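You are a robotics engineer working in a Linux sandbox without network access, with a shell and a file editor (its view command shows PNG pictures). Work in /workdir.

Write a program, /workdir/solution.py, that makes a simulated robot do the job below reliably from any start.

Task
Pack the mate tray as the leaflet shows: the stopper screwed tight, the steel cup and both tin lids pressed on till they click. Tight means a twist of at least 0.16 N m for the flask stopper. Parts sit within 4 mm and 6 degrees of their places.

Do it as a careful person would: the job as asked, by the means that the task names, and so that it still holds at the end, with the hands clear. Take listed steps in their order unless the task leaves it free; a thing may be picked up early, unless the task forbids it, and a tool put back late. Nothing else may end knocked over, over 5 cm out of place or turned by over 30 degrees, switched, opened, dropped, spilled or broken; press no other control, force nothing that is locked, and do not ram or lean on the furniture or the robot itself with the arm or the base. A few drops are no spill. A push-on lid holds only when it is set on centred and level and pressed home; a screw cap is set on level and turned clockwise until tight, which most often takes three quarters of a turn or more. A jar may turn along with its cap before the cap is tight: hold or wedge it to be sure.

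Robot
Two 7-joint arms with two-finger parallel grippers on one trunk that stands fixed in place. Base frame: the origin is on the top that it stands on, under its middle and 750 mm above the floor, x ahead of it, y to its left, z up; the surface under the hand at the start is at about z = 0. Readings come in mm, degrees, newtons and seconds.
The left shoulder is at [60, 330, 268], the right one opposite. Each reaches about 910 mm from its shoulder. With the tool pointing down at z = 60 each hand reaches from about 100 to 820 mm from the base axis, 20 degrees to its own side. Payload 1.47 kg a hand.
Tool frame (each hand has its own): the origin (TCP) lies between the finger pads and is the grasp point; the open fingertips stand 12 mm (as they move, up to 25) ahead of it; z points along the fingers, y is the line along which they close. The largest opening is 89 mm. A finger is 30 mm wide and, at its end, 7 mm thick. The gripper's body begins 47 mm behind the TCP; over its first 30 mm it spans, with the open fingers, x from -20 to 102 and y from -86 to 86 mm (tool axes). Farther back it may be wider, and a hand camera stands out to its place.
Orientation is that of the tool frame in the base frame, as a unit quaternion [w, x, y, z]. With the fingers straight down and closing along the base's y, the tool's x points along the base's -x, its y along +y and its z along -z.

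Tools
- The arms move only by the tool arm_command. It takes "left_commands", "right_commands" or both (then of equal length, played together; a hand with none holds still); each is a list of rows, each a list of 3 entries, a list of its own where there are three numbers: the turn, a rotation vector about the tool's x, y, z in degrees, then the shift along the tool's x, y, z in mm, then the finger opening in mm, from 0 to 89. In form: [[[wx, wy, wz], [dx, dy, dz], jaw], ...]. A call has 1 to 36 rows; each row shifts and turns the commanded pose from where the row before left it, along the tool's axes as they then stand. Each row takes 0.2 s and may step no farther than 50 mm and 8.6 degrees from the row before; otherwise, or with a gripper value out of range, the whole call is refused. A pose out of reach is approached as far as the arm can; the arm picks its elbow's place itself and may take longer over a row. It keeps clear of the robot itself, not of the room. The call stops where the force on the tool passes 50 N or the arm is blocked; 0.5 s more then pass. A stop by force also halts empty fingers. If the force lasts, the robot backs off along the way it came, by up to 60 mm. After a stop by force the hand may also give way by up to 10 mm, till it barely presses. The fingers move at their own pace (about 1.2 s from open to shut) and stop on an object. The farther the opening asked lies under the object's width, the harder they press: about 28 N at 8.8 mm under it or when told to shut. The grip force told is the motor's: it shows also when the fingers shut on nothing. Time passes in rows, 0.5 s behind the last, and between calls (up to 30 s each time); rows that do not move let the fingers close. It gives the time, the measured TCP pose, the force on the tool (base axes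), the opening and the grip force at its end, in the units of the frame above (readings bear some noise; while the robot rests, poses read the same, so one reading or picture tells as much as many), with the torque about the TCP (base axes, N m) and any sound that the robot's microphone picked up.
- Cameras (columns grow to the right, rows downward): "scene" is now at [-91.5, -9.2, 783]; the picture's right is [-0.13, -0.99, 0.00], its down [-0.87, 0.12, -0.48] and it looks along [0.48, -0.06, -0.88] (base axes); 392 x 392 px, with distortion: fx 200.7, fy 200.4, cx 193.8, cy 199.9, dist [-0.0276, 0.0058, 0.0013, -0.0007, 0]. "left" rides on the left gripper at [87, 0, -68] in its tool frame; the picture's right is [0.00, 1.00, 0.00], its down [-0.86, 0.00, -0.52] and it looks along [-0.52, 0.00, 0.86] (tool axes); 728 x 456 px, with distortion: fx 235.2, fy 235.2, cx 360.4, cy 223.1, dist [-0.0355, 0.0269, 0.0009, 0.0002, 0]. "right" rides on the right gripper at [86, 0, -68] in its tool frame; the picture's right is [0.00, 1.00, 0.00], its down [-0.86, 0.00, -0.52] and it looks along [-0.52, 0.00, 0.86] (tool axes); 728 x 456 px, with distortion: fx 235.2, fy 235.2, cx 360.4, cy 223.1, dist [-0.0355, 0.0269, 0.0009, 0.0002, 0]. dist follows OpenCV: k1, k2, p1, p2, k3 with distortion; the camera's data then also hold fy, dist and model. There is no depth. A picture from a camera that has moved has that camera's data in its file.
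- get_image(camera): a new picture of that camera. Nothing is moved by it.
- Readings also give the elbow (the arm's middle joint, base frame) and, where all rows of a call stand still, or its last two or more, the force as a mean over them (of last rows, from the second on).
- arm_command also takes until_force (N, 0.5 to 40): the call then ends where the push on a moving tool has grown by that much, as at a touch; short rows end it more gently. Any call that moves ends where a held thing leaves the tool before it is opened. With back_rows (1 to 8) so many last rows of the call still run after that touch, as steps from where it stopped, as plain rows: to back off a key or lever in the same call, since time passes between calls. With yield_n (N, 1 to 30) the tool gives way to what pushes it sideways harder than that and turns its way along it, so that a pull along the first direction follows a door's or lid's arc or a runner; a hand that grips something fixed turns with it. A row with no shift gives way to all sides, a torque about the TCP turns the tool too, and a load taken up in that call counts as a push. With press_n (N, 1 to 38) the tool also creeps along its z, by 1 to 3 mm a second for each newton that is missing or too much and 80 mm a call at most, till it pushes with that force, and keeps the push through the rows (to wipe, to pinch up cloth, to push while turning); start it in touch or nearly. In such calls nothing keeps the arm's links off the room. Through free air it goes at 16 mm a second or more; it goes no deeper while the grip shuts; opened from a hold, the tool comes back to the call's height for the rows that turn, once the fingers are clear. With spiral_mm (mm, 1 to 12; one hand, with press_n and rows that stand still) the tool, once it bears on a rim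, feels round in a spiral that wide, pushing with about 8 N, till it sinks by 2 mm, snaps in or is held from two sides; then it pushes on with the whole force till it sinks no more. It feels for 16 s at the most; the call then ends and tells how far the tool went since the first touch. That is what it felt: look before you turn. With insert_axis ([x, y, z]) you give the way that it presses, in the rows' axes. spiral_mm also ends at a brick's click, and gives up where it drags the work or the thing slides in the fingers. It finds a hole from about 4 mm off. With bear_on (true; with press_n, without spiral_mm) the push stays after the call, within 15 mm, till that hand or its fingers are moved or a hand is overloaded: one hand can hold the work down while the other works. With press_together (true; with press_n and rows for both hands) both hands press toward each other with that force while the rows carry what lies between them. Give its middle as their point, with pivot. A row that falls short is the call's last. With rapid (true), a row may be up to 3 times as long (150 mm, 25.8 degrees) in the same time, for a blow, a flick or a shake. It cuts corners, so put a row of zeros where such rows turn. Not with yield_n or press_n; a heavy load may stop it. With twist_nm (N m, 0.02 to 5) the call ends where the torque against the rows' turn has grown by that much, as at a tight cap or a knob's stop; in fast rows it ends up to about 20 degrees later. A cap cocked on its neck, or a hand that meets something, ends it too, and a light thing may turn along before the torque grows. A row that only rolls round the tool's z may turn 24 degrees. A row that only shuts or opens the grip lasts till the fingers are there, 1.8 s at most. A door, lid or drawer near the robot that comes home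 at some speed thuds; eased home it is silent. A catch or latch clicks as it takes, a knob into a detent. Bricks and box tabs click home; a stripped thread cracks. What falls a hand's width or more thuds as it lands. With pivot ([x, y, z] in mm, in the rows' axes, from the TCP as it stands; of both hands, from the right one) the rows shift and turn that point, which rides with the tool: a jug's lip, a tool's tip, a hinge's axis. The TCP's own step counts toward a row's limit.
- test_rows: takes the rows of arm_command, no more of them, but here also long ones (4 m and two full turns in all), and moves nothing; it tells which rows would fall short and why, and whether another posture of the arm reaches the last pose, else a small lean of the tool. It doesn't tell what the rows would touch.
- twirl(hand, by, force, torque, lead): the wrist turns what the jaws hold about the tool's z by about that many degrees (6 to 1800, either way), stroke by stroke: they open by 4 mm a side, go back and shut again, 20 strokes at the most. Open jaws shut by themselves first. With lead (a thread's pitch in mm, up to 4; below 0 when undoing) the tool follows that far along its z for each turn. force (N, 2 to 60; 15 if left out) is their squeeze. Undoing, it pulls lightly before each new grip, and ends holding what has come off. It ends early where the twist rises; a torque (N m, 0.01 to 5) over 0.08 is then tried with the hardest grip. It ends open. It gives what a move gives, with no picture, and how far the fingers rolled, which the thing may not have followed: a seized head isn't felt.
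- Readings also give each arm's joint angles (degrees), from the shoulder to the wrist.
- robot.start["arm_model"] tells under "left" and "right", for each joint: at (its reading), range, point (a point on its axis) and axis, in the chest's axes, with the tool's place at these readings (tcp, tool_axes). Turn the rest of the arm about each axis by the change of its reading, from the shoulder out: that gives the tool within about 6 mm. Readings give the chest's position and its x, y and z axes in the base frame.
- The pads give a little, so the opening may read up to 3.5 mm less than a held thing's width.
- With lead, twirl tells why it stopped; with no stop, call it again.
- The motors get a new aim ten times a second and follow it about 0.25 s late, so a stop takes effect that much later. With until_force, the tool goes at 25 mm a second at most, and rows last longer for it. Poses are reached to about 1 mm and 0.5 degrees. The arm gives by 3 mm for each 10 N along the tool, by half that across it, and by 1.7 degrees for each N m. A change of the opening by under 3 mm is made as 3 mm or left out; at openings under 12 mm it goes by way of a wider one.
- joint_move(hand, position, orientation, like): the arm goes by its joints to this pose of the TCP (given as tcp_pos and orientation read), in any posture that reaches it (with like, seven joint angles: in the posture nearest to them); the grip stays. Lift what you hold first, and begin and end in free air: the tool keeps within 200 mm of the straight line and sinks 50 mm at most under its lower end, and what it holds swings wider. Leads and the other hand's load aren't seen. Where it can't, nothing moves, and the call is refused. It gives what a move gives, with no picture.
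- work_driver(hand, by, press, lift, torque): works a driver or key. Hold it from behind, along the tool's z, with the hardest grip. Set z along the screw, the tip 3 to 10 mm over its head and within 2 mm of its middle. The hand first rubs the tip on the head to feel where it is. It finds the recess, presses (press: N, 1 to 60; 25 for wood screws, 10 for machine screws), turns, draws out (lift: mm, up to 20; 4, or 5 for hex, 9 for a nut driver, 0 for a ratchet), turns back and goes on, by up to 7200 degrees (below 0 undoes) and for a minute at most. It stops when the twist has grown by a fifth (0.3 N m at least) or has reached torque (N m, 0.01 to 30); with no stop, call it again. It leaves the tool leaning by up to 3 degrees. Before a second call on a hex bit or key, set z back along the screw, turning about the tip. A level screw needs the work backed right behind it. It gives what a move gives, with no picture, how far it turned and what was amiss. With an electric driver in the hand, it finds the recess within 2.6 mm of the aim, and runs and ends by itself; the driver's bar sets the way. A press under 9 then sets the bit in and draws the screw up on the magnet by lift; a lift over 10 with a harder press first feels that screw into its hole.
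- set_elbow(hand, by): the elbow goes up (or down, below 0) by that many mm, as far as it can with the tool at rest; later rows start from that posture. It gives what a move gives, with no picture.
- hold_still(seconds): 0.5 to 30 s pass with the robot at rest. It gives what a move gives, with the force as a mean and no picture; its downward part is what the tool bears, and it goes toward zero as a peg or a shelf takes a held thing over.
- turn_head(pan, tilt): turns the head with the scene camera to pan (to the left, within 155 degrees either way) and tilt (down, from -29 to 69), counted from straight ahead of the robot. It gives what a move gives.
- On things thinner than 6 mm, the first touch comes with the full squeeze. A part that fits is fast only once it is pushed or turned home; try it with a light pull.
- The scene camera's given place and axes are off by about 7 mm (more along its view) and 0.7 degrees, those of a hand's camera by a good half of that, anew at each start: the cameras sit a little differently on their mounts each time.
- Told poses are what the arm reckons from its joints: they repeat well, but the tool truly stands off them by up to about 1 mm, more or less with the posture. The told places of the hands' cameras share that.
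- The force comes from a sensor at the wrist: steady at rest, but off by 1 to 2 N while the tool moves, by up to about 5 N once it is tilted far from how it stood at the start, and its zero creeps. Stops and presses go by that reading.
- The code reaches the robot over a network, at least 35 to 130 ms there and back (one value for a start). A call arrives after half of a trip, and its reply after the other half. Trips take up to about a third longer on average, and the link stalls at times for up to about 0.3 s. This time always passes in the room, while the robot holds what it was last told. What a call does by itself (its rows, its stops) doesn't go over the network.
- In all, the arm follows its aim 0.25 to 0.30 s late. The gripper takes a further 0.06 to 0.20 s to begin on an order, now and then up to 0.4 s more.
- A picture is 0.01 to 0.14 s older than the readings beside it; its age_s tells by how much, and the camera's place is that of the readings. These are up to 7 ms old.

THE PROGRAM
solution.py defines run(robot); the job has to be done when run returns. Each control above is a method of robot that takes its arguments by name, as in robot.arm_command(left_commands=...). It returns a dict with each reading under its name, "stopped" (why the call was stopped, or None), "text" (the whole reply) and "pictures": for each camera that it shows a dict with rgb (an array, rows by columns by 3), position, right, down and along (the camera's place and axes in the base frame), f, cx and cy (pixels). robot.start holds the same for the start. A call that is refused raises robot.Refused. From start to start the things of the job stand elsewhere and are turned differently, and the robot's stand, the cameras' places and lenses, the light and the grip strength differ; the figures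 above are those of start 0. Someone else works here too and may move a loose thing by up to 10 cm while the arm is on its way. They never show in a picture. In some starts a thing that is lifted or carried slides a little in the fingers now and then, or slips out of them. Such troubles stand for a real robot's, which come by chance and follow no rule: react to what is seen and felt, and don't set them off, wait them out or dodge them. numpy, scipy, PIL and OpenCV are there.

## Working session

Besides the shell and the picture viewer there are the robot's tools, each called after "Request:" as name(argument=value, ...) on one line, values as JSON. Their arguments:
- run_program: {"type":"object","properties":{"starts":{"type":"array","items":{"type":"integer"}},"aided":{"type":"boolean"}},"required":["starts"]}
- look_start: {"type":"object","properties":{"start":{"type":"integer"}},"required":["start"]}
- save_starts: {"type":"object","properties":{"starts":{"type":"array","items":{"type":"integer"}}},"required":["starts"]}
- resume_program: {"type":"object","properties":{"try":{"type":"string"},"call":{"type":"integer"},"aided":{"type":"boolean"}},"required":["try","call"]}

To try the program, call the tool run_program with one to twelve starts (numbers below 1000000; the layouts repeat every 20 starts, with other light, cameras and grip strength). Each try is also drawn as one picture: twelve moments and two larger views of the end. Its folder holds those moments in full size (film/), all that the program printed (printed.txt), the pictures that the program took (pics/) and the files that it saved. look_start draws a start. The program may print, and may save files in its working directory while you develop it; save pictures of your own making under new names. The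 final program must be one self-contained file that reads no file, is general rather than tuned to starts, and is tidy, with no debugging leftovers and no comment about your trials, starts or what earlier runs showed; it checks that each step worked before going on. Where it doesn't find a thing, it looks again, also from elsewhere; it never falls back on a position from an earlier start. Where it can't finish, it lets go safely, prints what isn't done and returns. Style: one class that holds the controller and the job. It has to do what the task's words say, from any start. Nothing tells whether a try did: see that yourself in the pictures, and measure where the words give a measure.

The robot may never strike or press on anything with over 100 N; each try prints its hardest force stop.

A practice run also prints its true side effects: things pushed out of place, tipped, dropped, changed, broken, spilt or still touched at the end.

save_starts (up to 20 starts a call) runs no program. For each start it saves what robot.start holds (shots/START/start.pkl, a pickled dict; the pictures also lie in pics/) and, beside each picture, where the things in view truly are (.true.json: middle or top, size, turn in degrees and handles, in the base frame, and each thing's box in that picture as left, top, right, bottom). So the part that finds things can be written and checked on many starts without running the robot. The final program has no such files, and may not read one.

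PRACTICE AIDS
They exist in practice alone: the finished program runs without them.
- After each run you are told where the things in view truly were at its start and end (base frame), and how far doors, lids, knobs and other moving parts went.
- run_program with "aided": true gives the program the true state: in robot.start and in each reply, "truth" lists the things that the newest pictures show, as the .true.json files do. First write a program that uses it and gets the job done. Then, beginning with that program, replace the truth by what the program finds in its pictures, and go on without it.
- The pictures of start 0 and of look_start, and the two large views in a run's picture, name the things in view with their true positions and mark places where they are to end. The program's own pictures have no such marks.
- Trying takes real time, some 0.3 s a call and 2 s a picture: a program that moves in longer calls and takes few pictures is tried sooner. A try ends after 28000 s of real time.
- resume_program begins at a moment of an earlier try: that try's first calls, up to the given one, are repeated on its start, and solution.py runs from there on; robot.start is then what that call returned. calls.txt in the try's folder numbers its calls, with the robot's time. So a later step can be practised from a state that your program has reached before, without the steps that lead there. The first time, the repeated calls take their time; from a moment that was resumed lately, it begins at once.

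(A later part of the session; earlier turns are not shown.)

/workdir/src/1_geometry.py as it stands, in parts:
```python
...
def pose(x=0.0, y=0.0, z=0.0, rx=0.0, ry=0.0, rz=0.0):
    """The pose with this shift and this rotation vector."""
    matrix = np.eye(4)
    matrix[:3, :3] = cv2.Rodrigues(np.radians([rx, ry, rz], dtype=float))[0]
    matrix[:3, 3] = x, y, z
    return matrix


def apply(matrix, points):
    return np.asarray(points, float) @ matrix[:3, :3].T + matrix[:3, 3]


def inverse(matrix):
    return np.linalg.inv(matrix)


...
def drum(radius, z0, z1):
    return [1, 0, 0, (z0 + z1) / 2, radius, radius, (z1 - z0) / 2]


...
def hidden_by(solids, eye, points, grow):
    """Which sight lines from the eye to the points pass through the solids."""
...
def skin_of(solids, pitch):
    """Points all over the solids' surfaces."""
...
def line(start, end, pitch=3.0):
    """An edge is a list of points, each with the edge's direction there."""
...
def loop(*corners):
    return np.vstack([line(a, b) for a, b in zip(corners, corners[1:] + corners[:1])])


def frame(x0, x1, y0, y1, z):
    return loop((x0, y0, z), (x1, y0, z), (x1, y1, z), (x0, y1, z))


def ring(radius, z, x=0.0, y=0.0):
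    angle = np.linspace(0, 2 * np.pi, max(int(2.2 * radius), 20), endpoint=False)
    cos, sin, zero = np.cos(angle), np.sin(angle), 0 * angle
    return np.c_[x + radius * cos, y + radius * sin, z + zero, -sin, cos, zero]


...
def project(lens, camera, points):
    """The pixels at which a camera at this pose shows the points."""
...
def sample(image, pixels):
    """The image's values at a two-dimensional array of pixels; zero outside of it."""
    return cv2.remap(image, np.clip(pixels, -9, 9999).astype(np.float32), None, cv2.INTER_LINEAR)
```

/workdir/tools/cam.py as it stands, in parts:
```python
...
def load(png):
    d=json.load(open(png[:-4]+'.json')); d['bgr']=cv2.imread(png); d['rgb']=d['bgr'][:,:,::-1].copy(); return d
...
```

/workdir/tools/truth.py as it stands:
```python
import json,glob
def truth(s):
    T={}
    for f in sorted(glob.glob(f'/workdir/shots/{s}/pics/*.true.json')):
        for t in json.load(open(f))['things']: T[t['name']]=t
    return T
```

View /workdir/v/a.png

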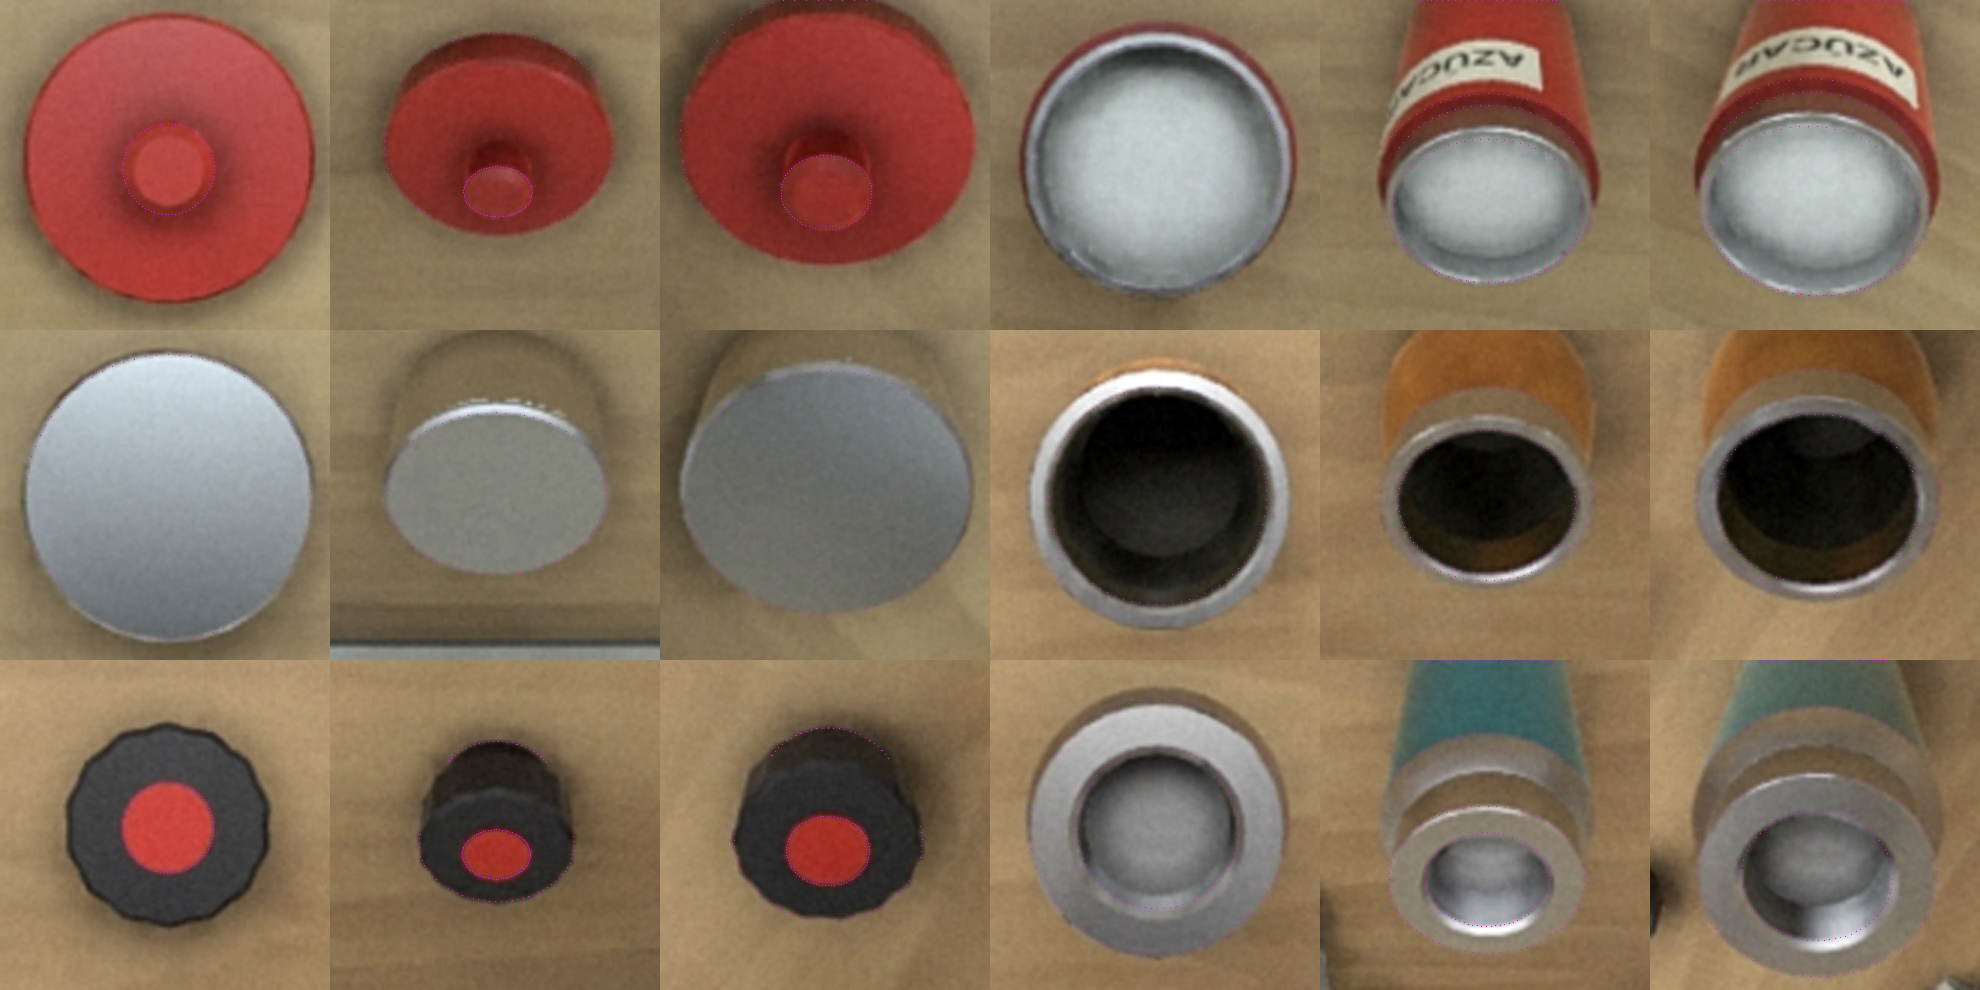

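```bash
cd /workdir; cat > src/2_things.py <<'E'

# ---------------------------------------------------------------- the things

def shape(solids, edges=(), flanks=(), spots=(), repeat=0, **more):
    """A thing's model.

    solids: what it takes up; edges, flanks: what a picture shows of it;
    spots: (colour, points on its surface); repeat: the turn after which it
    looks the same, 0 for a round thing.
    """
    solids = np.array(solids, float)
    return Record(solids=solids, skin=skin_of(solids, 12.0), edges=list(edges), flanks=flanks,
                  spots=[(colour, np.vstack(points)[:, :3]) for colour, *points in spots],
                  repeat=repeat, height=(solids[:, 3] + solids[:, 6]).max(),
                  radius=np.hypot(*(np.abs(solids[:, 1:3]) + solids[:, 4:6]).max(0))
                  if repeat else solids[:, 4].max(), **more)


def dots(radius, z, count=8, x=0.0):
    angle = np.linspace(0, 2 * np.pi, count, endpoint=False)
    return np.c_[x + radius * np.cos(angle), radius * np.sin(angle), z + 0 * angle]


def grid(xs, ys, z):
    return np.array([(x, y, z) for x in xs for y in ys], float)


def tray_shape():
    return shape(
        [box(-88, 88, -72, 72, 0, 6), box(-88, -78, -72, 72, 0, 44), box(46, 88, -72, 72, 0, 44),
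         box(-88, 88, -72, -62, 0, 44), box(-88, 88, 62, 72, 0, 44)],
        [frame(-87.9, 87.9, -71.9, 71.9, 44), frame(-78, 46, -62, 62, 44),
         ring(6.7, 44, 73, 32), ring(6.7, 44, 73, -32)],
        spots=[("cherry", grid((-83, 83), (-67, -45, -15, 15, 45, 67), 44)),
               ("cherry", grid((-60, -35, 5, 30, 60), (-67, 67), 44))], repeat=360)


def divider_shape(colour, grip_x):
    faces = [loop((-66, y, 2), (-66, y, 41), (-61, y, 46), (61, y, 46), (66, y, 41), (66, y, 2),
                  (64, y, 0), (-64, y, 0)) for y in (-2, 2)]
    ends = [line((x, -2, z), (x, 2, z), 1.0) for x, z in ((-66, 41), (66, 41), (-66, 2), (66, 2))]
    along = (-56, -40, -24, -10, 10, 24, 40, 56)
    return shape([box(-66, 66, -2, 2, 0, 41), box(-61, 61, -2, 2, 0, 46)], faces + ends,
                 spots=[(colour, grid(along, (0,), 46), grid(along, (-2, 2), 34))], repeat=180,
                 width=4, grip=(grip_x, 53), jaw=22)


def tin_shape(colour, filling):
    return shape([drum(28.5, 0, 78), drum(25.5, 78, 87)],
                 [ring(25.5, 86.7), ring(23.5, 88.4), ring(28.7, 77.8), ring(28.5, 1)],
                 [(28.5, 2, 28.5, 77)],
                 [(colour, dots(28.5, 12), dots(28.5, 34)), (filling, dots(10, 87, 6))],
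                 width=57, grip=(0, 80), jaw=80)


def lid_shape(colour):
    return shape([drum(28.4, 0, 12), drum(8, 12, 26)],
                 [ring(28.4, 11.6), ring(8, 25.2), ring(28.5, 0.6)],
                 spots=[(colour, dots(24, 12, 12), dots(4, 27, 3))],
                 width=16, grip=(0, 40), jaw=40)


def leaflet_shape():
    across = (-195, -100, 0, 100, 195)
    return shape([box(-210, 210, -96 + 0.577 * z, 96, 0, z + 22) for z in range(0, 265, 22)],
                 spots=[("paper", grid(across, (-93,), 6)),
                        ("paper", grid((-203, 203), (-70,), 45), grid((-203, 203), (-38,), 100),
                         grid((-203, 203), (-3,), 160))], repeat=360)


SHAPES = {
    "tray": tray_shape(),
    "pale divider": divider_shape("pale", 0),
    "blue divider": divider_shape("blue", -23),
    "gourd": shape([drum(22, 0, 10), drum(26, 10, 54), drum(29, 22, 42), drum(24, 54, 75)],
                   [ring(24.2, 73.2), ring(20, 75), ring(24.1, 63)],
                   [(24.5, 10, 28.5, 26), (28.8, 28, 28.3, 42), (28, 44, 24.5, 61)],
                   [("orange", dots(29, 32), dots(26.5, 52)), ("black", dots(13, 76))],
                   width=48, grip=(0, 81), jaw=76),
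    "sugar tin": tin_shape("red", "sugar"),
    "yerba tin": tin_shape("green", "leaf"),
    "sugar lid": lid_shape("red"),
    "yerba lid": lid_shape("green"),
    "flask": shape([drum(29, 0, 129), drum(24, 129, 152)],
                   [ring(24.1, 151.6), ring(15.4, 150.2), ring(29.1, 128), ring(29.1, 1.7)],
                   [(29, 3, 29, 127)],
                   [("teal", dots(29, 20), dots(29, 60), dots(29, 105))],
                   width=58, grip=(0, 132), jaw=82),
    "stopper": shape([drum(14.3, 0, 12), drum(18.6, 12, 27.5)],
                     [ring(18.6, 26.6), ring(8.1, 28.4), ring(14.3, 0.5), ring(18.6, 12.5)],
                     spots=[("black", dots(14, 28)), ("red", dots(3.5, 28, 4))],
                     width=38, grip=(0, 38), jaw=62),
    "cup": shape([drum(27.2, 0, 34)], [ring(26.4, 35)], [(27.3, 1, 27.3, 33)],
                 [("steel", dots(22, 35, 12), dots(9, 35, 4))], width=55, grip=(0, 36), jaw=80),
    "brush": shape([drum(6, 0, 41), drum(1.5, 41, 72), drum(6.2, 72, 128)],
                   [ring(5.8, 127), ring(6, 73), ring(5.7, 40), ring(5.5, 2)],
                   [(6.2, 73, 6.2, 126), (5.8, 2, 5.8, 40)],
                   [("yellow", dots(6.2, 84, 6), dots(6.2, 102, 6), dots(6.2, 120, 6))],
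                   width=13, grip=(0, 112), jaw=36),
    "straw": shape([drum(5.8, 0, 41), drum(3.5, 41, 140), drum(6, 98, 117), box(-4, 4, -8, 3, 140, 159)],
                   [ring(5.8, 116.5), ring(5.8, 98.5), ring(5.5, 40), ring(5.5, 1)],
                   [(5.8, 99, 5.8, 116), (3.5, 42, 3.5, 97), (3.5, 118, 3.5, 138), (5.8, 1, 5.8, 40)],
                   [("brass", dots(6, 102, 6), dots(6, 112, 6))], width=12, grip=(0, 120), jaw=36),
    "block": shape([box(-50, 50, -25, 25, 0, 40)], [frame(-50, 50, -25, 25, 40)],
                   spots=[("cherry", grid((-45, -10, 10, 45), (-20, 20), 40), grid((0,), (0,), 40)),
                          ("yellow", dots(1, 84, 1, 27), dots(1, 102, 1, 27), dots(1, 120, 1, 27))],
                   repeat=360),
    "stand": shape([box(-55, 55, -34, 34, 0, 6)]
                   + [box(-55, 55, y - 3, y + 3, 0, 17) for y in (-25.5, -14.5, 14.5, 25.5)],
                   spots=[("cherry", grid((-45, -22, 0, 22, 45), (-14, 0, 14), 17))], repeat=360),
    "leaflet": leaflet_shape(),
    "carton": shape([box(-65, 65, -30, 30, 0, 105)], [frame(-65, 65, -30, 30, 105)],
                    spots=[("carton", grid((-58, -20, 20, 58), (-23, 23), 105),
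                            grid((-58, 0, 58), (-30, 30), 20))], repeat=180),
}


def finger_reach(opening):
    """How far the fingertips stand ahead of the TCP."""
    return np.interp(opening, (0, 16, 38, 57, 70, 80, 89), (25, 25.3, 24, 21.5, 18.5, 15.3, 12))


def gripper_solids(opening):
    """Fingers, links, body and camera in the tool's frame; the camera comes last."""
    tip, half = finger_reach(opening), opening / 2
    elbow_y, elbow_z = np.interp(opening, (0, 57, 89), (52, 77, 87)), np.interp(opening, (0, 57, 89), (-36, -52, -68))
    solids = []
    for side in (-1, 1):
        solids += [box(-15.5, 15.5, side * half, side * (half + 7), tip - 42, tip),
                   box(-9, 9, side * half, side * (half + 14), tip - 42, tip - 8),
                   box(-15, 15, side * half, side * (half + 19), tip - 58, tip - 38),
                   box(-8, 8, side * half, side * (half + elbow_y + 19) / 2, tip - 60, (tip - 38 + elbow_z) / 2 + 3),
                   box(-8, 8, side * half, side * elbow_y, elbow_z - 20, elbow_z + 6)]
    return np.array(solids + [box(-22, 22, -54, 54, -80, -47), box(-38, 38, -54, 54, -200, -80),
                              box(-60, -30, -22, 22, -122, -76), box(30, 104, -23, 23, -125, -60)])

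E
cat > tools/colstat.py <<'E'
import sys,pickle; sys.path.insert(0,'/workdir/tools')
for f in ('1_geometry','2_things'): exec(open(f'/workdir/src/{f}.py').read())
from truth import truth
NAMES={'mate tray':'tray','small gourd':'gourd','small yerba tin':'yerba tin','small sugar tin':'sugar tin','small flask':'flask','steel straw':'straw','straw brush':'brush','yerba tin lid':'yerba lid','sugar tin lid':'sugar lid','flask stopper':'stopper','steel cup':'cup','drilled block':'block','divider stand':'stand','cracker box':'carton'}
def poses(things):
    out={}
    for t in things:
        T=pose(*t['centre'][:2],t['foot_top_z'][0],0,0,t['yaw']); n=NAMES.get(t['name'],t['name'])
        out[n]=T@pose(0,1) if n=='straw' else T
    return out
def mk(d):
    T=np.eye(4); R=np.c_[d['right'],d['down'],d['along']]; U,_,V=np.linalg.svd(R); T[:3,:3]=U@V; T[:3,3]=d['position']
    return Record(cam=T@pose(0,0,-2),lens=(d['f'],d['fy'],d['cx'],d['cy'],*d['dist']),image=cv2.GaussianBlur(d['rgb'].astype(np.float32),(0,0),.7))
if __name__=='__main__':
  D={}; tabs=[]
  for s in range(20):
    st=pickle.load(open(f'shots/{s}/start.pkl','rb')); P=poses(truth(s).values())
    for h in ('left','right'):
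        v=mk(st['pictures'][h]); eye=v.cam[:3,3]; tool=v.cam@inverse(pose(86.5,0,-68)@np.array([[0,-.86,-.52,0],[1,0,0,0],[0,-.52,.86,0],[0,0,0,1]]))
        def get(W,n=None):
            uv=project(v.lens,v.cam,W); ok=(uv[:,0]>3)&(uv[:,0]<724)&(uv[:,1]>3)&(uv[:,1]<400)
            ok&=~hidden_by(gripper_solids(89)[:-1],apply(inverse(tool),eye),apply(inverse(tool),W),3)
            for m,T in P.items(): ok&=~hidden_by(SHAPES[m].solids,apply(inverse(T),eye),apply(inverse(T),W),-.7 if m==n or n=='leaflet' else 2) if not(n=='leaflet' and m==n) else True
            return sample(v.image,uv[None])[0][ok]
        g=grid(range(150,560,15),range(-500,500,15),0); t=get(g); tab=np.median(t,0); tabs.append(tab)
        f=lambda c:np.log((c+6)/(tab+6))
        D.setdefault('table',[]).append(f(t))
        for n,T in P.items():
            for col,pts in SHAPES[n].spots: D.setdefault(col+' '+n,[]).append(f(get(apply(T,pts),n)))
  print(np.percentile(tabs,[0,50,100],axis=0))
  for k in sorted(D):
    a=np.vstack(D[k]); x=np.c_[a[:,0]-a[:,1],a[:,2]-a[:,1],a.mean(1)]
    q=np.percentile(x,[10,30,50,70,90],axis=0); print('%-20s %4d'%(k,len(x)),' | '.join(' '.join('%5.2f'%v for v in q[:,i]) for i in range(3)))
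E
python3 tools/colstat.py
```

```text
[[102.43832397  88.78155518  57.89015961]
 [148.36688995 125.33253479  91.32027817]
 [194.8381958  164.70285034 123.8141861 ]]
black gourd           149 -0.16 -0.14 -0.11 -0.08  0.02 | -0.12 -0.01  0.07  0.13  0.24 | -2.39 -1.93 -1.57 -1.33 -1.06
black stopper         184 -0.16 -0.12 -0.07 -0.02  0.14 |  0.09  0.20  0.27  0.29  0.32 | -0.93 -0.86 -0.78 -0.70 -0.41
blue blue divider     310 -0.33 -0.29 -0.23 -0.11  0.07 |  0.14  0.33  0.45  0.48  0.51 | -1.11 -0.69 -0.40 -0.28 -0.16
brass straw           187  0.01  0.06  0.17  0.23  0.30 | -0.83 -0.50 -0.20 -0.04  0.00 | -0.75 -0.60 -0.49 -0.36 -0.09
carton carton         155  0.05  0.21  0.24  0.25  0.27 | -0.34 -0.30 -0.27 -0.21  0.03 | -0.37 -0.24 -0.21 -0.16  0.03
cherry block          188  0.16  0.31  0.36  0.38  0.41 | -0.10 -0.06 -0.03 -0.01  0.04 | -0.64 -0.58 -0.53 -0.46 -0.33
cherry stand          169 -0.03  0.10  0.16  0.26  0.31 | -0.25  0.07  0.16  0.21  0.29 | -1.67 -1.34 -0.98 -0.75 -0.50
cherry tray           515  0.14  0.27  0.32  0.35  0.39 | -0.06 -0.01  0.03  0.07  0.14 | -0.56 -0.46 -0.40 -0.31 -0.16
green yerba lid       204 -0.78 -0.72 -0.61 -0.47 -0.19 | -0.34 -0.30 -0.23 -0.12 -0.01 | -0.64 -0.53 -0.42 -0.21  0.05
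green yerba tin       188 -0.59 -0.41 -0.27 -0.13 -0.05 | -0.39 -0.30 -0.20 -0.09 -0.01 | -1.00 -0.77 -0.59 -0.42 -0.17
leaf yerba tin        117 -0.22 -0.21 -0.20 -0.20 -0.19 | -0.21 -0.20 -0.19 -0.18 -0.17 | -0.52 -0.35 -0.23 -0.17 -0.11
orange gourd          189  0.01  0.08  0.19  0.25  0.27 | -0.43 -0.35 -0.23 -0.06  0.02 | -0.77 -0.61 -0.50 -0.35 -0.08
pale pale divider     211 -0.02  0.00  0.04  0.09  0.25 | -0.23 -0.10 -0.04  0.00  0.06 | -1.27 -0.71 -0.13  0.17  0.29
paper leaflet         342 -0.16 -0.15 -0.15 -0.14 -0.11 |  0.20  0.23  0.24  0.24  0.25 |  0.00  0.19  0.25  0.30  0.35
red stopper            92  0.59  0.72  0.84  0.91  0.95 |  0.12  0.15  0.17  0.20  0.24 | -0.56 -0.47 -0.42 -0.38 -0.28
red sugar lid         222  0.30  0.54  0.69  0.81  0.89 |  0.03  0.10  0.14  0.19  0.25 | -0.61 -0.51 -0.41 -0.23 -0.07
red sugar tin         132  0.05  0.19  0.41  0.73  0.85 | -0.07 -0.03 -0.01  0.01  0.04 | -1.05 -0.84 -0.70 -0.50 -0.25
steel cup             428 -0.18 -0.15 -0.13 -0.11 -0.08 |  0.16  0.20  0.23  0.29  0.31 | -0.09 -0.05  0.01  0.11  0.37
sugar sugar tin        67 -0.18 -0.18 -0.17 -0.17 -0.16 |  0.26  0.26  0.27  0.27  0.27 |  0.15  0.31  0.42  0.47  0.53
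table                29493 -0.02 -0.01 -0.00  0.01  0.02 | -0.02 -0.01  0.00  0.01  0.03 | -0.21 -0.06 -0.00  0.04  0.11
teal flask            295 -0.64 -0.50 -0.28 -0.13 -0.01 |  0.03  0.10  0.19  0.26  0.30 | -0.83 -0.65 -0.50 -0.30 -0.11Traceback (most recent call last):
  File "/workdir/tools/colstat.py", line 33, in <module>
    q=np.percentile(x,[10,30,50,70,90],axis=0); print('%-20s %4d'%(k,len(x)),' | '.join(' '.join('%5.2f'%v for v in q[:,i]) for i in range(3)))
    return _quantile_unchecked(
        a, q, axis, out, overwrite_input, method, keepdims, weights)
    return _ureduce(a,
                    func=_quantile_ureduce_func,
    ...<5 lines>...
                    overwrite_input=overwrite_input,
                    method=method)
    r = func(a, **kwargs)
    result = _quantile(arr,
                       quantiles=q,
    ...<2 lines>...
                       out=out,
                       weights=wgt)
    slices_having_nans = np.isnan(arr[-1, ...])
                                  ~~~^^^^^^^^^
IndexError: index -1 is out of bounds for axis 0 with size 0
```

```bash
cd /workdir && ls . src tools runs && cat src/1_geometry.py src/2_things.py
```

```text
.:
pics
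runs
shots
solution.py
src
start0
tools
v

runs:
002_start1
003_start0
004_start0
005_start9
006_start0
mount0.pkl

src:
1_geometry.py
2_things.py

tools:
__pycache__
ba.py
cam.py
colstat.py
dev.py
dev2.py
dims.py
dims2.py
meas.py
mont.py
truth.py
"""Packs the mate tray as its leaflet shows.

The parts are found by their colours and measured by fitting their edges in the
hand cameras' pictures. Lengths are in mm and angles in degrees; a pose is a
4 x 4 matrix, and a part's origin lies in the middle of its foot.
"""
from types import SimpleNamespace as Record

import cv2
import numpy as np
from scipy.optimize import least_squares
from scipy.spatial.transform import Rotation


# ---------------------------------------------------------------- geometry

def pose(x=0.0, y=0.0, z=0.0, rx=0.0, ry=0.0, rz=0.0):
    """The pose with this shift and this rotation vector."""
    matrix = np.eye(4)
    matrix[:3, :3] = cv2.Rodrigues(np.radians([rx, ry, rz], dtype=float))[0]
    matrix[:3, 3] = x, y, z
    return matrix


def apply(matrix, points):
    return np.asarray(points, float) @ matrix[:3, :3].T + matrix[:3, 3]


def inverse(matrix):
    return np.linalg.inv(matrix)


def turn_of(matrix):
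    return Rotation.from_matrix(matrix[:3, :3]).as_rotvec(degrees=True)


def yaw_of(matrix):
    return np.degrees(np.arctan2(matrix[1, 0], matrix[0, 0]))


def lean_of(matrix):
    return np.degrees(np.arccos(np.clip(matrix[2, 2], -1, 1)))


def wrap(angle, period=360.0):
    return (angle + period / 2) % period - period / 2


def gap_between(first, second):
    """The level distance between two poses."""
    return np.linalg.norm(first[:2, 3] - second[:2, 3])


def box(x0, x1, y0, y1, z0, z1):
    """A solid is: whether it is round, its middle, and its half sizes."""
    return [0, (x0 + x1) / 2, (y0 + y1) / 2, (z0 + z1) / 2,
            abs(x1 - x0) / 2, abs(y1 - y0) / 2, abs(z1 - z0) / 2]


def drum(radius, z0, z1):
    return [1, 0, 0, (z0 + z1) / 2, radius, radius, (z1 - z0) / 2]


def distance_to(solids, points):
    """The signed distance from each point to the nearest of the solids."""
    offset = np.abs(points[:, None] - solids[:, 1:4])
    over = offset - solids[:, 4:7]
    is_round = solids[:, 0] > 0
    over[:, is_round, 0] = (np.hypot(offset[:, is_round, 0], offset[:, is_round, 1])
                            - solids[is_round, 4])
    over[:, is_round, 1] = -1e3
    outside = np.linalg.norm(np.maximum(over, 0), axis=2)
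    return (outside + np.minimum(over.max(axis=2), 0)).min(axis=1)


def hidden_by(solids, eye, points, grow):
    """Which sight lines from the eye to the points pass through the solids."""
    start = eye - solids[:, 1:4]
    half = solids[:, 4:7] + grow
    ray = (points - eye + 1e-9)[:, None]
    first, second = (-half - start) / ray, (half - start) / ray
    enter, leave = np.minimum(first, second).max(2), np.maximum(first, second).min(2)
    square = (ray[..., :2] ** 2).sum(2)
    nearest = -(start[:, :2] * ray[..., :2]).sum(2) / square
    chord = nearest ** 2 - ((start[:, :2] ** 2).sum(1) - half[:, 0] ** 2) / square
    chord = np.where(solids[:, 0] > 0, np.sqrt(np.maximum(chord, 0)), np.inf)
    enter, leave = np.maximum(enter, nearest - chord), np.minimum(leave, nearest + chord)
    return ((enter < leave) & (enter < 1) & (leave > 0)).any(1)


def skin_of(solids, pitch):
    """Points all over the solids' surfaces."""
    points = []
    for is_round, *numbers in solids:
        middle, half = np.array(numbers[:3]), np.array(numbers[3:])
        axes = [np.linspace(-1, 1, int(np.ceil(2 * h / pitch)) + 1) for h in half]
        unit = np.stack(np.meshgrid(*axes), -1).reshape(-1, 3)
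        unit = unit[np.abs(unit).max(1) > 0.999]
        if is_round:
            radius = np.maximum(np.hypot(unit[:, 0], unit[:, 1]), 1e-9)
            unit[:, :2] *= (np.abs(unit[:, :2]).max(1) / radius)[:, None]
        points.append(middle + unit * half)
    return np.vstack(points)


def line(start, end, pitch=3.0):
    """An edge is a list of points, each with the edge's direction there."""
    start, end = np.array(start, float), np.array(end, float)
    length = np.linalg.norm(end - start)
    count = max(int(length / pitch), 1)
    points = start + np.outer((np.arange(count) + 0.5) / count, end - start)
    return np.c_[points, np.tile((end - start) / length, (count, 1))]


def loop(*corners):
    return np.vstack([line(a, b) for a, b in zip(corners, corners[1:] + corners[:1])])


def frame(x0, x1, y0, y1, z):
    return loop((x0, y0, z), (x1, y0, z), (x1, y1, z), (x0, y1, z))


def ring(radius, z, x=0.0, y=0.0):
    angle = np.linspace(0, 2 * np.pi, max(int(2.2 * radius), 20), endpoint=False)
    cos, sin, zero = np.cos(angle), np.sin(angle), 0 * angle
    return np.c_[x + radius * cos, y + radius * sin, z + zero, -sin, cos, zero]


def flank_edges(flank, eye):
    """The two outlines of a cone's flank (r0, z0, r1, z1), as seen from the eye."""
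    r0, z0, r1, z1 = flank
    lean = (r0 + (r1 - r0) / (z1 - z0) * (eye[2] - z0)) / max(np.hypot(eye[0], eye[1]), 1e-6)
    if abs(lean) > 0.97:
        return []
    angles = np.arctan2(eye[1], eye[0]) + np.arccos(lean) * np.array([-1, 1])
    return [line((r0 * np.cos(a), r0 * np.sin(a), z0), (r1 * np.cos(a), r1 * np.sin(a), z1))
            for a in angles]


def project(lens, camera, points):
    """The pixels at which a camera at this pose shows the points."""
    local = (points - camera[:3, 3]) @ camera[:3, :3]
    depth = np.maximum(local[..., 2], 1e-3)
    x, y = np.clip(local[..., 0] / depth, -9, 9), np.clip(local[..., 1] / depth, -9, 9)
    fx, fy, cx, cy, k1, k2, p1, p2, k3 = lens
    square = x * x + y * y
    gain = 1 + square * (k1 + square * (k2 + square * k3))
    return np.stack([fx * (x * gain + 2 * p1 * x * y + p2 * (square + 2 * x * x)) + cx,
                     fy * (y * gain + p1 * (square + 2 * y * y) + 2 * p2 * x * y) + cy], -1)


def sample(image, pixels):
    """The image's values at a two-dimensional array of pixels; zero outside of it."""
    return cv2.remap(image, np.clip(pixels, -9, 9999).astype(np.float32), None, cv2.INTER_LINEAR)


# ---------------------------------------------------------------- the things

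def shape(solids, edges=(), flanks=(), spots=(), repeat=0, **more):
    """A thing's model.

    solids: what it takes up; edges, flanks: what a picture shows of it;
    spots: (colour, points on its surface); repeat: the turn after which it
    looks the same, 0 for a round thing.
    """
    solids = np.array(solids, float)
    return Record(solids=solids, skin=skin_of(solids, 12.0), edges=list(edges), flanks=flanks,
                  spots=[(colour, np.vstack(points)[:, :3]) for colour, *points in spots],
                  repeat=repeat, height=(solids[:, 3] + solids[:, 6]).max(),
                  radius=np.hypot(*(np.abs(solids[:, 1:3]) + solids[:, 4:6]).max(0))
                  if repeat else solids[:, 4].max(), **more)


def dots(radius, z, count=8, x=0.0):
    angle = np.linspace(0, 2 * np.pi, count, endpoint=False)
    return np.c_[x + radius * np.cos(angle), radius * np.sin(angle), z + 0 * angle]


def grid(xs, ys, z):
    return np.array([(x, y, z) for x in xs for y in ys], float)


def tray_shape():
    return shape(
        [box(-88, 88, -72, 72, 0, 6), box(-88, -78, -72, 72, 0, 44), box(46, 88, -72, 72, 0, 44),
         box(-88, 88, -72, -62, 0, 44), box(-88, 88, 62, 72, 0, 44)],
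        [frame(-87.9, 87.9, -71.9, 71.9, 44), frame(-78, 46, -62, 62, 44),
         ring(6.7, 44, 73, 32), ring(6.7, 44, 73, -32)],
        spots=[("cherry", grid((-83, 83), (-67, -45, -15, 15, 45, 67), 44)),
               ("cherry", grid((-60, -35, 5, 30, 60), (-67, 67), 44))], repeat=360)


def divider_shape(colour, grip_x):
    faces = [loop((-66, y, 2), (-66, y, 41), (-61, y, 46), (61, y, 46), (66, y, 41), (66, y, 2),
                  (64, y, 0), (-64, y, 0)) for y in (-2, 2)]
    ends = [line((x, -2, z), (x, 2, z), 1.0) for x, z in ((-66, 41), (66, 41), (-66, 2), (66, 2))]
    along = (-56, -40, -24, -10, 10, 24, 40, 56)
    return shape([box(-66, 66, -2, 2, 0, 41), box(-61, 61, -2, 2, 0, 46)], faces + ends,
                 spots=[(colour, grid(along, (0,), 46), grid(along, (-2, 2), 34))], repeat=180,
                 width=4, grip=(grip_x, 53), jaw=22)


def tin_shape(colour, filling):
    return shape([drum(28.5, 0, 78), drum(25.5, 78, 87)],
                 [ring(25.5, 86.7), ring(23.5, 88.4), ring(28.7, 77.8), ring(28.5, 1)],
                 [(28.5, 2, 28.5, 77)],
                 [(colour, dots(28.5, 12), dots(28.5, 34)), (filling, dots(10, 87, 6))],
                 width=57, grip=(0, 80), jaw=80)


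def lid_shape(colour):
    return shape([drum(28.4, 0, 12), drum(8, 12, 26)],
                 [ring(28.4, 11.6), ring(8, 25.2), ring(28.5, 0.6)],
                 spots=[(colour, dots(24, 12, 12), dots(4, 27, 3))],
                 width=16, grip=(0, 40), jaw=40)


def leaflet_shape():
    across = (-195, -100, 0, 100, 195)
    return shape([box(-210, 210, -96 + 0.577 * z, 96, 0, z + 22) for z in range(0, 265, 22)],
                 spots=[("paper", grid(across, (-93,), 6)),
                        ("paper", grid((-203, 203), (-70,), 45), grid((-203, 203), (-38,), 100),
                         grid((-203, 203), (-3,), 160))], repeat=360)


SHAPES = {
    "tray": tray_shape(),
    "pale divider": divider_shape("pale", 0),
    "blue divider": divider_shape("blue", -23),
    "gourd": shape([drum(22, 0, 10), drum(26, 10, 54), drum(29, 22, 42), drum(24, 54, 75)],
                   [ring(24.2, 73.2), ring(20, 75), ring(24.1, 63)],
                   [(24.5, 10, 28.5, 26), (28.8, 28, 28.3, 42), (28, 44, 24.5, 61)],
                   [("orange", dots(29, 32), dots(26.5, 52)), ("black", dots(13, 76))],
                   width=48, grip=(0, 81), jaw=76),
    "sugar tin": tin_shape("red", "sugar"),
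    "yerba tin": tin_shape("green", "leaf"),
    "sugar lid": lid_shape("red"),
    "yerba lid": lid_shape("green"),
    "flask": shape([drum(29, 0, 129), drum(24, 129, 152)],
                   [ring(24.1, 151.6), ring(15.4, 150.2), ring(29.1, 128), ring(29.1, 1.7)],
                   [(29, 3, 29, 127)],
                   [("teal", dots(29, 20), dots(29, 60), dots(29, 105))],
                   width=58, grip=(0, 132), jaw=82),
    "stopper": shape([drum(14.3, 0, 12), drum(18.6, 12, 27.5)],
                     [ring(18.6, 26.6), ring(8.1, 28.4), ring(14.3, 0.5), ring(18.6, 12.5)],
                     spots=[("black", dots(14, 28)), ("red", dots(3.5, 28, 4))],
                     width=38, grip=(0, 38), jaw=62),
    "cup": shape([drum(27.2, 0, 34)], [ring(26.4, 35)], [(27.3, 1, 27.3, 33)],
                 [("steel", dots(22, 35, 12), dots(9, 35, 4))], width=55, grip=(0, 36), jaw=80),
    "brush": shape([drum(6, 0, 41), drum(1.5, 41, 72), drum(6.2, 72, 128)],
                   [ring(5.8, 127), ring(6, 73), ring(5.7, 40), ring(5.5, 2)],
                   [(6.2, 73, 6.2, 126), (5.8, 2, 5.8, 40)],
                   [("yellow", dots(6.2, 84, 6), dots(6.2, 102, 6), dots(6.2, 120, 6))],
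                   width=13, grip=(0, 112), jaw=36),
    "straw": shape([drum(5.8, 0, 41), drum(3.5, 41, 140), drum(6, 98, 117), box(-4, 4, -8, 3, 140, 159)],
                   [ring(5.8, 116.5), ring(5.8, 98.5), ring(5.5, 40), ring(5.5, 1)],
                   [(5.8, 99, 5.8, 116), (3.5, 42, 3.5, 97), (3.5, 118, 3.5, 138), (5.8, 1, 5.8, 40)],
                   [("brass", dots(6, 102, 6), dots(6, 112, 6))], width=12, grip=(0, 120), jaw=36),
    "block": shape([box(-50, 50, -25, 25, 0, 40)], [frame(-50, 50, -25, 25, 40)],
                   spots=[("cherry", grid((-45, -10, 10, 45), (-20, 20), 40), grid((0,), (0,), 40)),
                          ("yellow", dots(1, 84, 1, 27), dots(1, 102, 1, 27), dots(1, 120, 1, 27))],
                   repeat=360),
    "stand": shape([box(-55, 55, -34, 34, 0, 6)]
                   + [box(-55, 55, y - 3, y + 3, 0, 17) for y in (-25.5, -14.5, 14.5, 25.5)],
                   spots=[("cherry", grid((-45, -22, 0, 22, 45), (-14, 0, 14), 17))], repeat=360),
    "leaflet": leaflet_shape(),
    "carton": shape([box(-65, 65, -30, 30, 0, 105)], [frame(-65, 65, -30, 30, 105)],
                    spots=[("carton", grid((-58, -20, 20, 58), (-23, 23), 105),
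                            grid((-58, 0, 58), (-30, 30), 20))], repeat=180),
}


def finger_reach(opening):
    """How far the fingertips stand ahead of the TCP."""
    return np.interp(opening, (0, 16, 38, 57, 70, 80, 89), (25, 25.3, 24, 21.5, 18.5, 15.3, 12))


def gripper_solids(opening):
    """Fingers, links, body and camera in the tool's frame; the camera comes last."""
    tip, half = finger_reach(opening), opening / 2
    elbow_y, elbow_z = np.interp(opening, (0, 57, 89), (52, 77, 87)), np.interp(opening, (0, 57, 89), (-36, -52, -68))
    solids = []
    for side in (-1, 1):
        solids += [box(-15.5, 15.5, side * half, side * (half + 7), tip - 42, tip),
                   box(-9, 9, side * half, side * (half + 14), tip - 42, tip - 8),
                   box(-15, 15, side * half, side * (half + 19), tip - 58, tip - 38),
                   box(-8, 8, side * half, side * (half + elbow_y + 19) / 2, tip - 60, (tip - 38 + elbow_z) / 2 + 3),
                   box(-8, 8, side * half, side * elbow_y, elbow_z - 20, elbow_z + 6)]
    return np.array(solids + [box(-22, 22, -54, 54, -80, -47), box(-38, 38, -54, 54, -200, -80),
                              box(-60, -30, -22, 22, -122, -76), box(30, 104, -23, 23, -125, -60)])
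```

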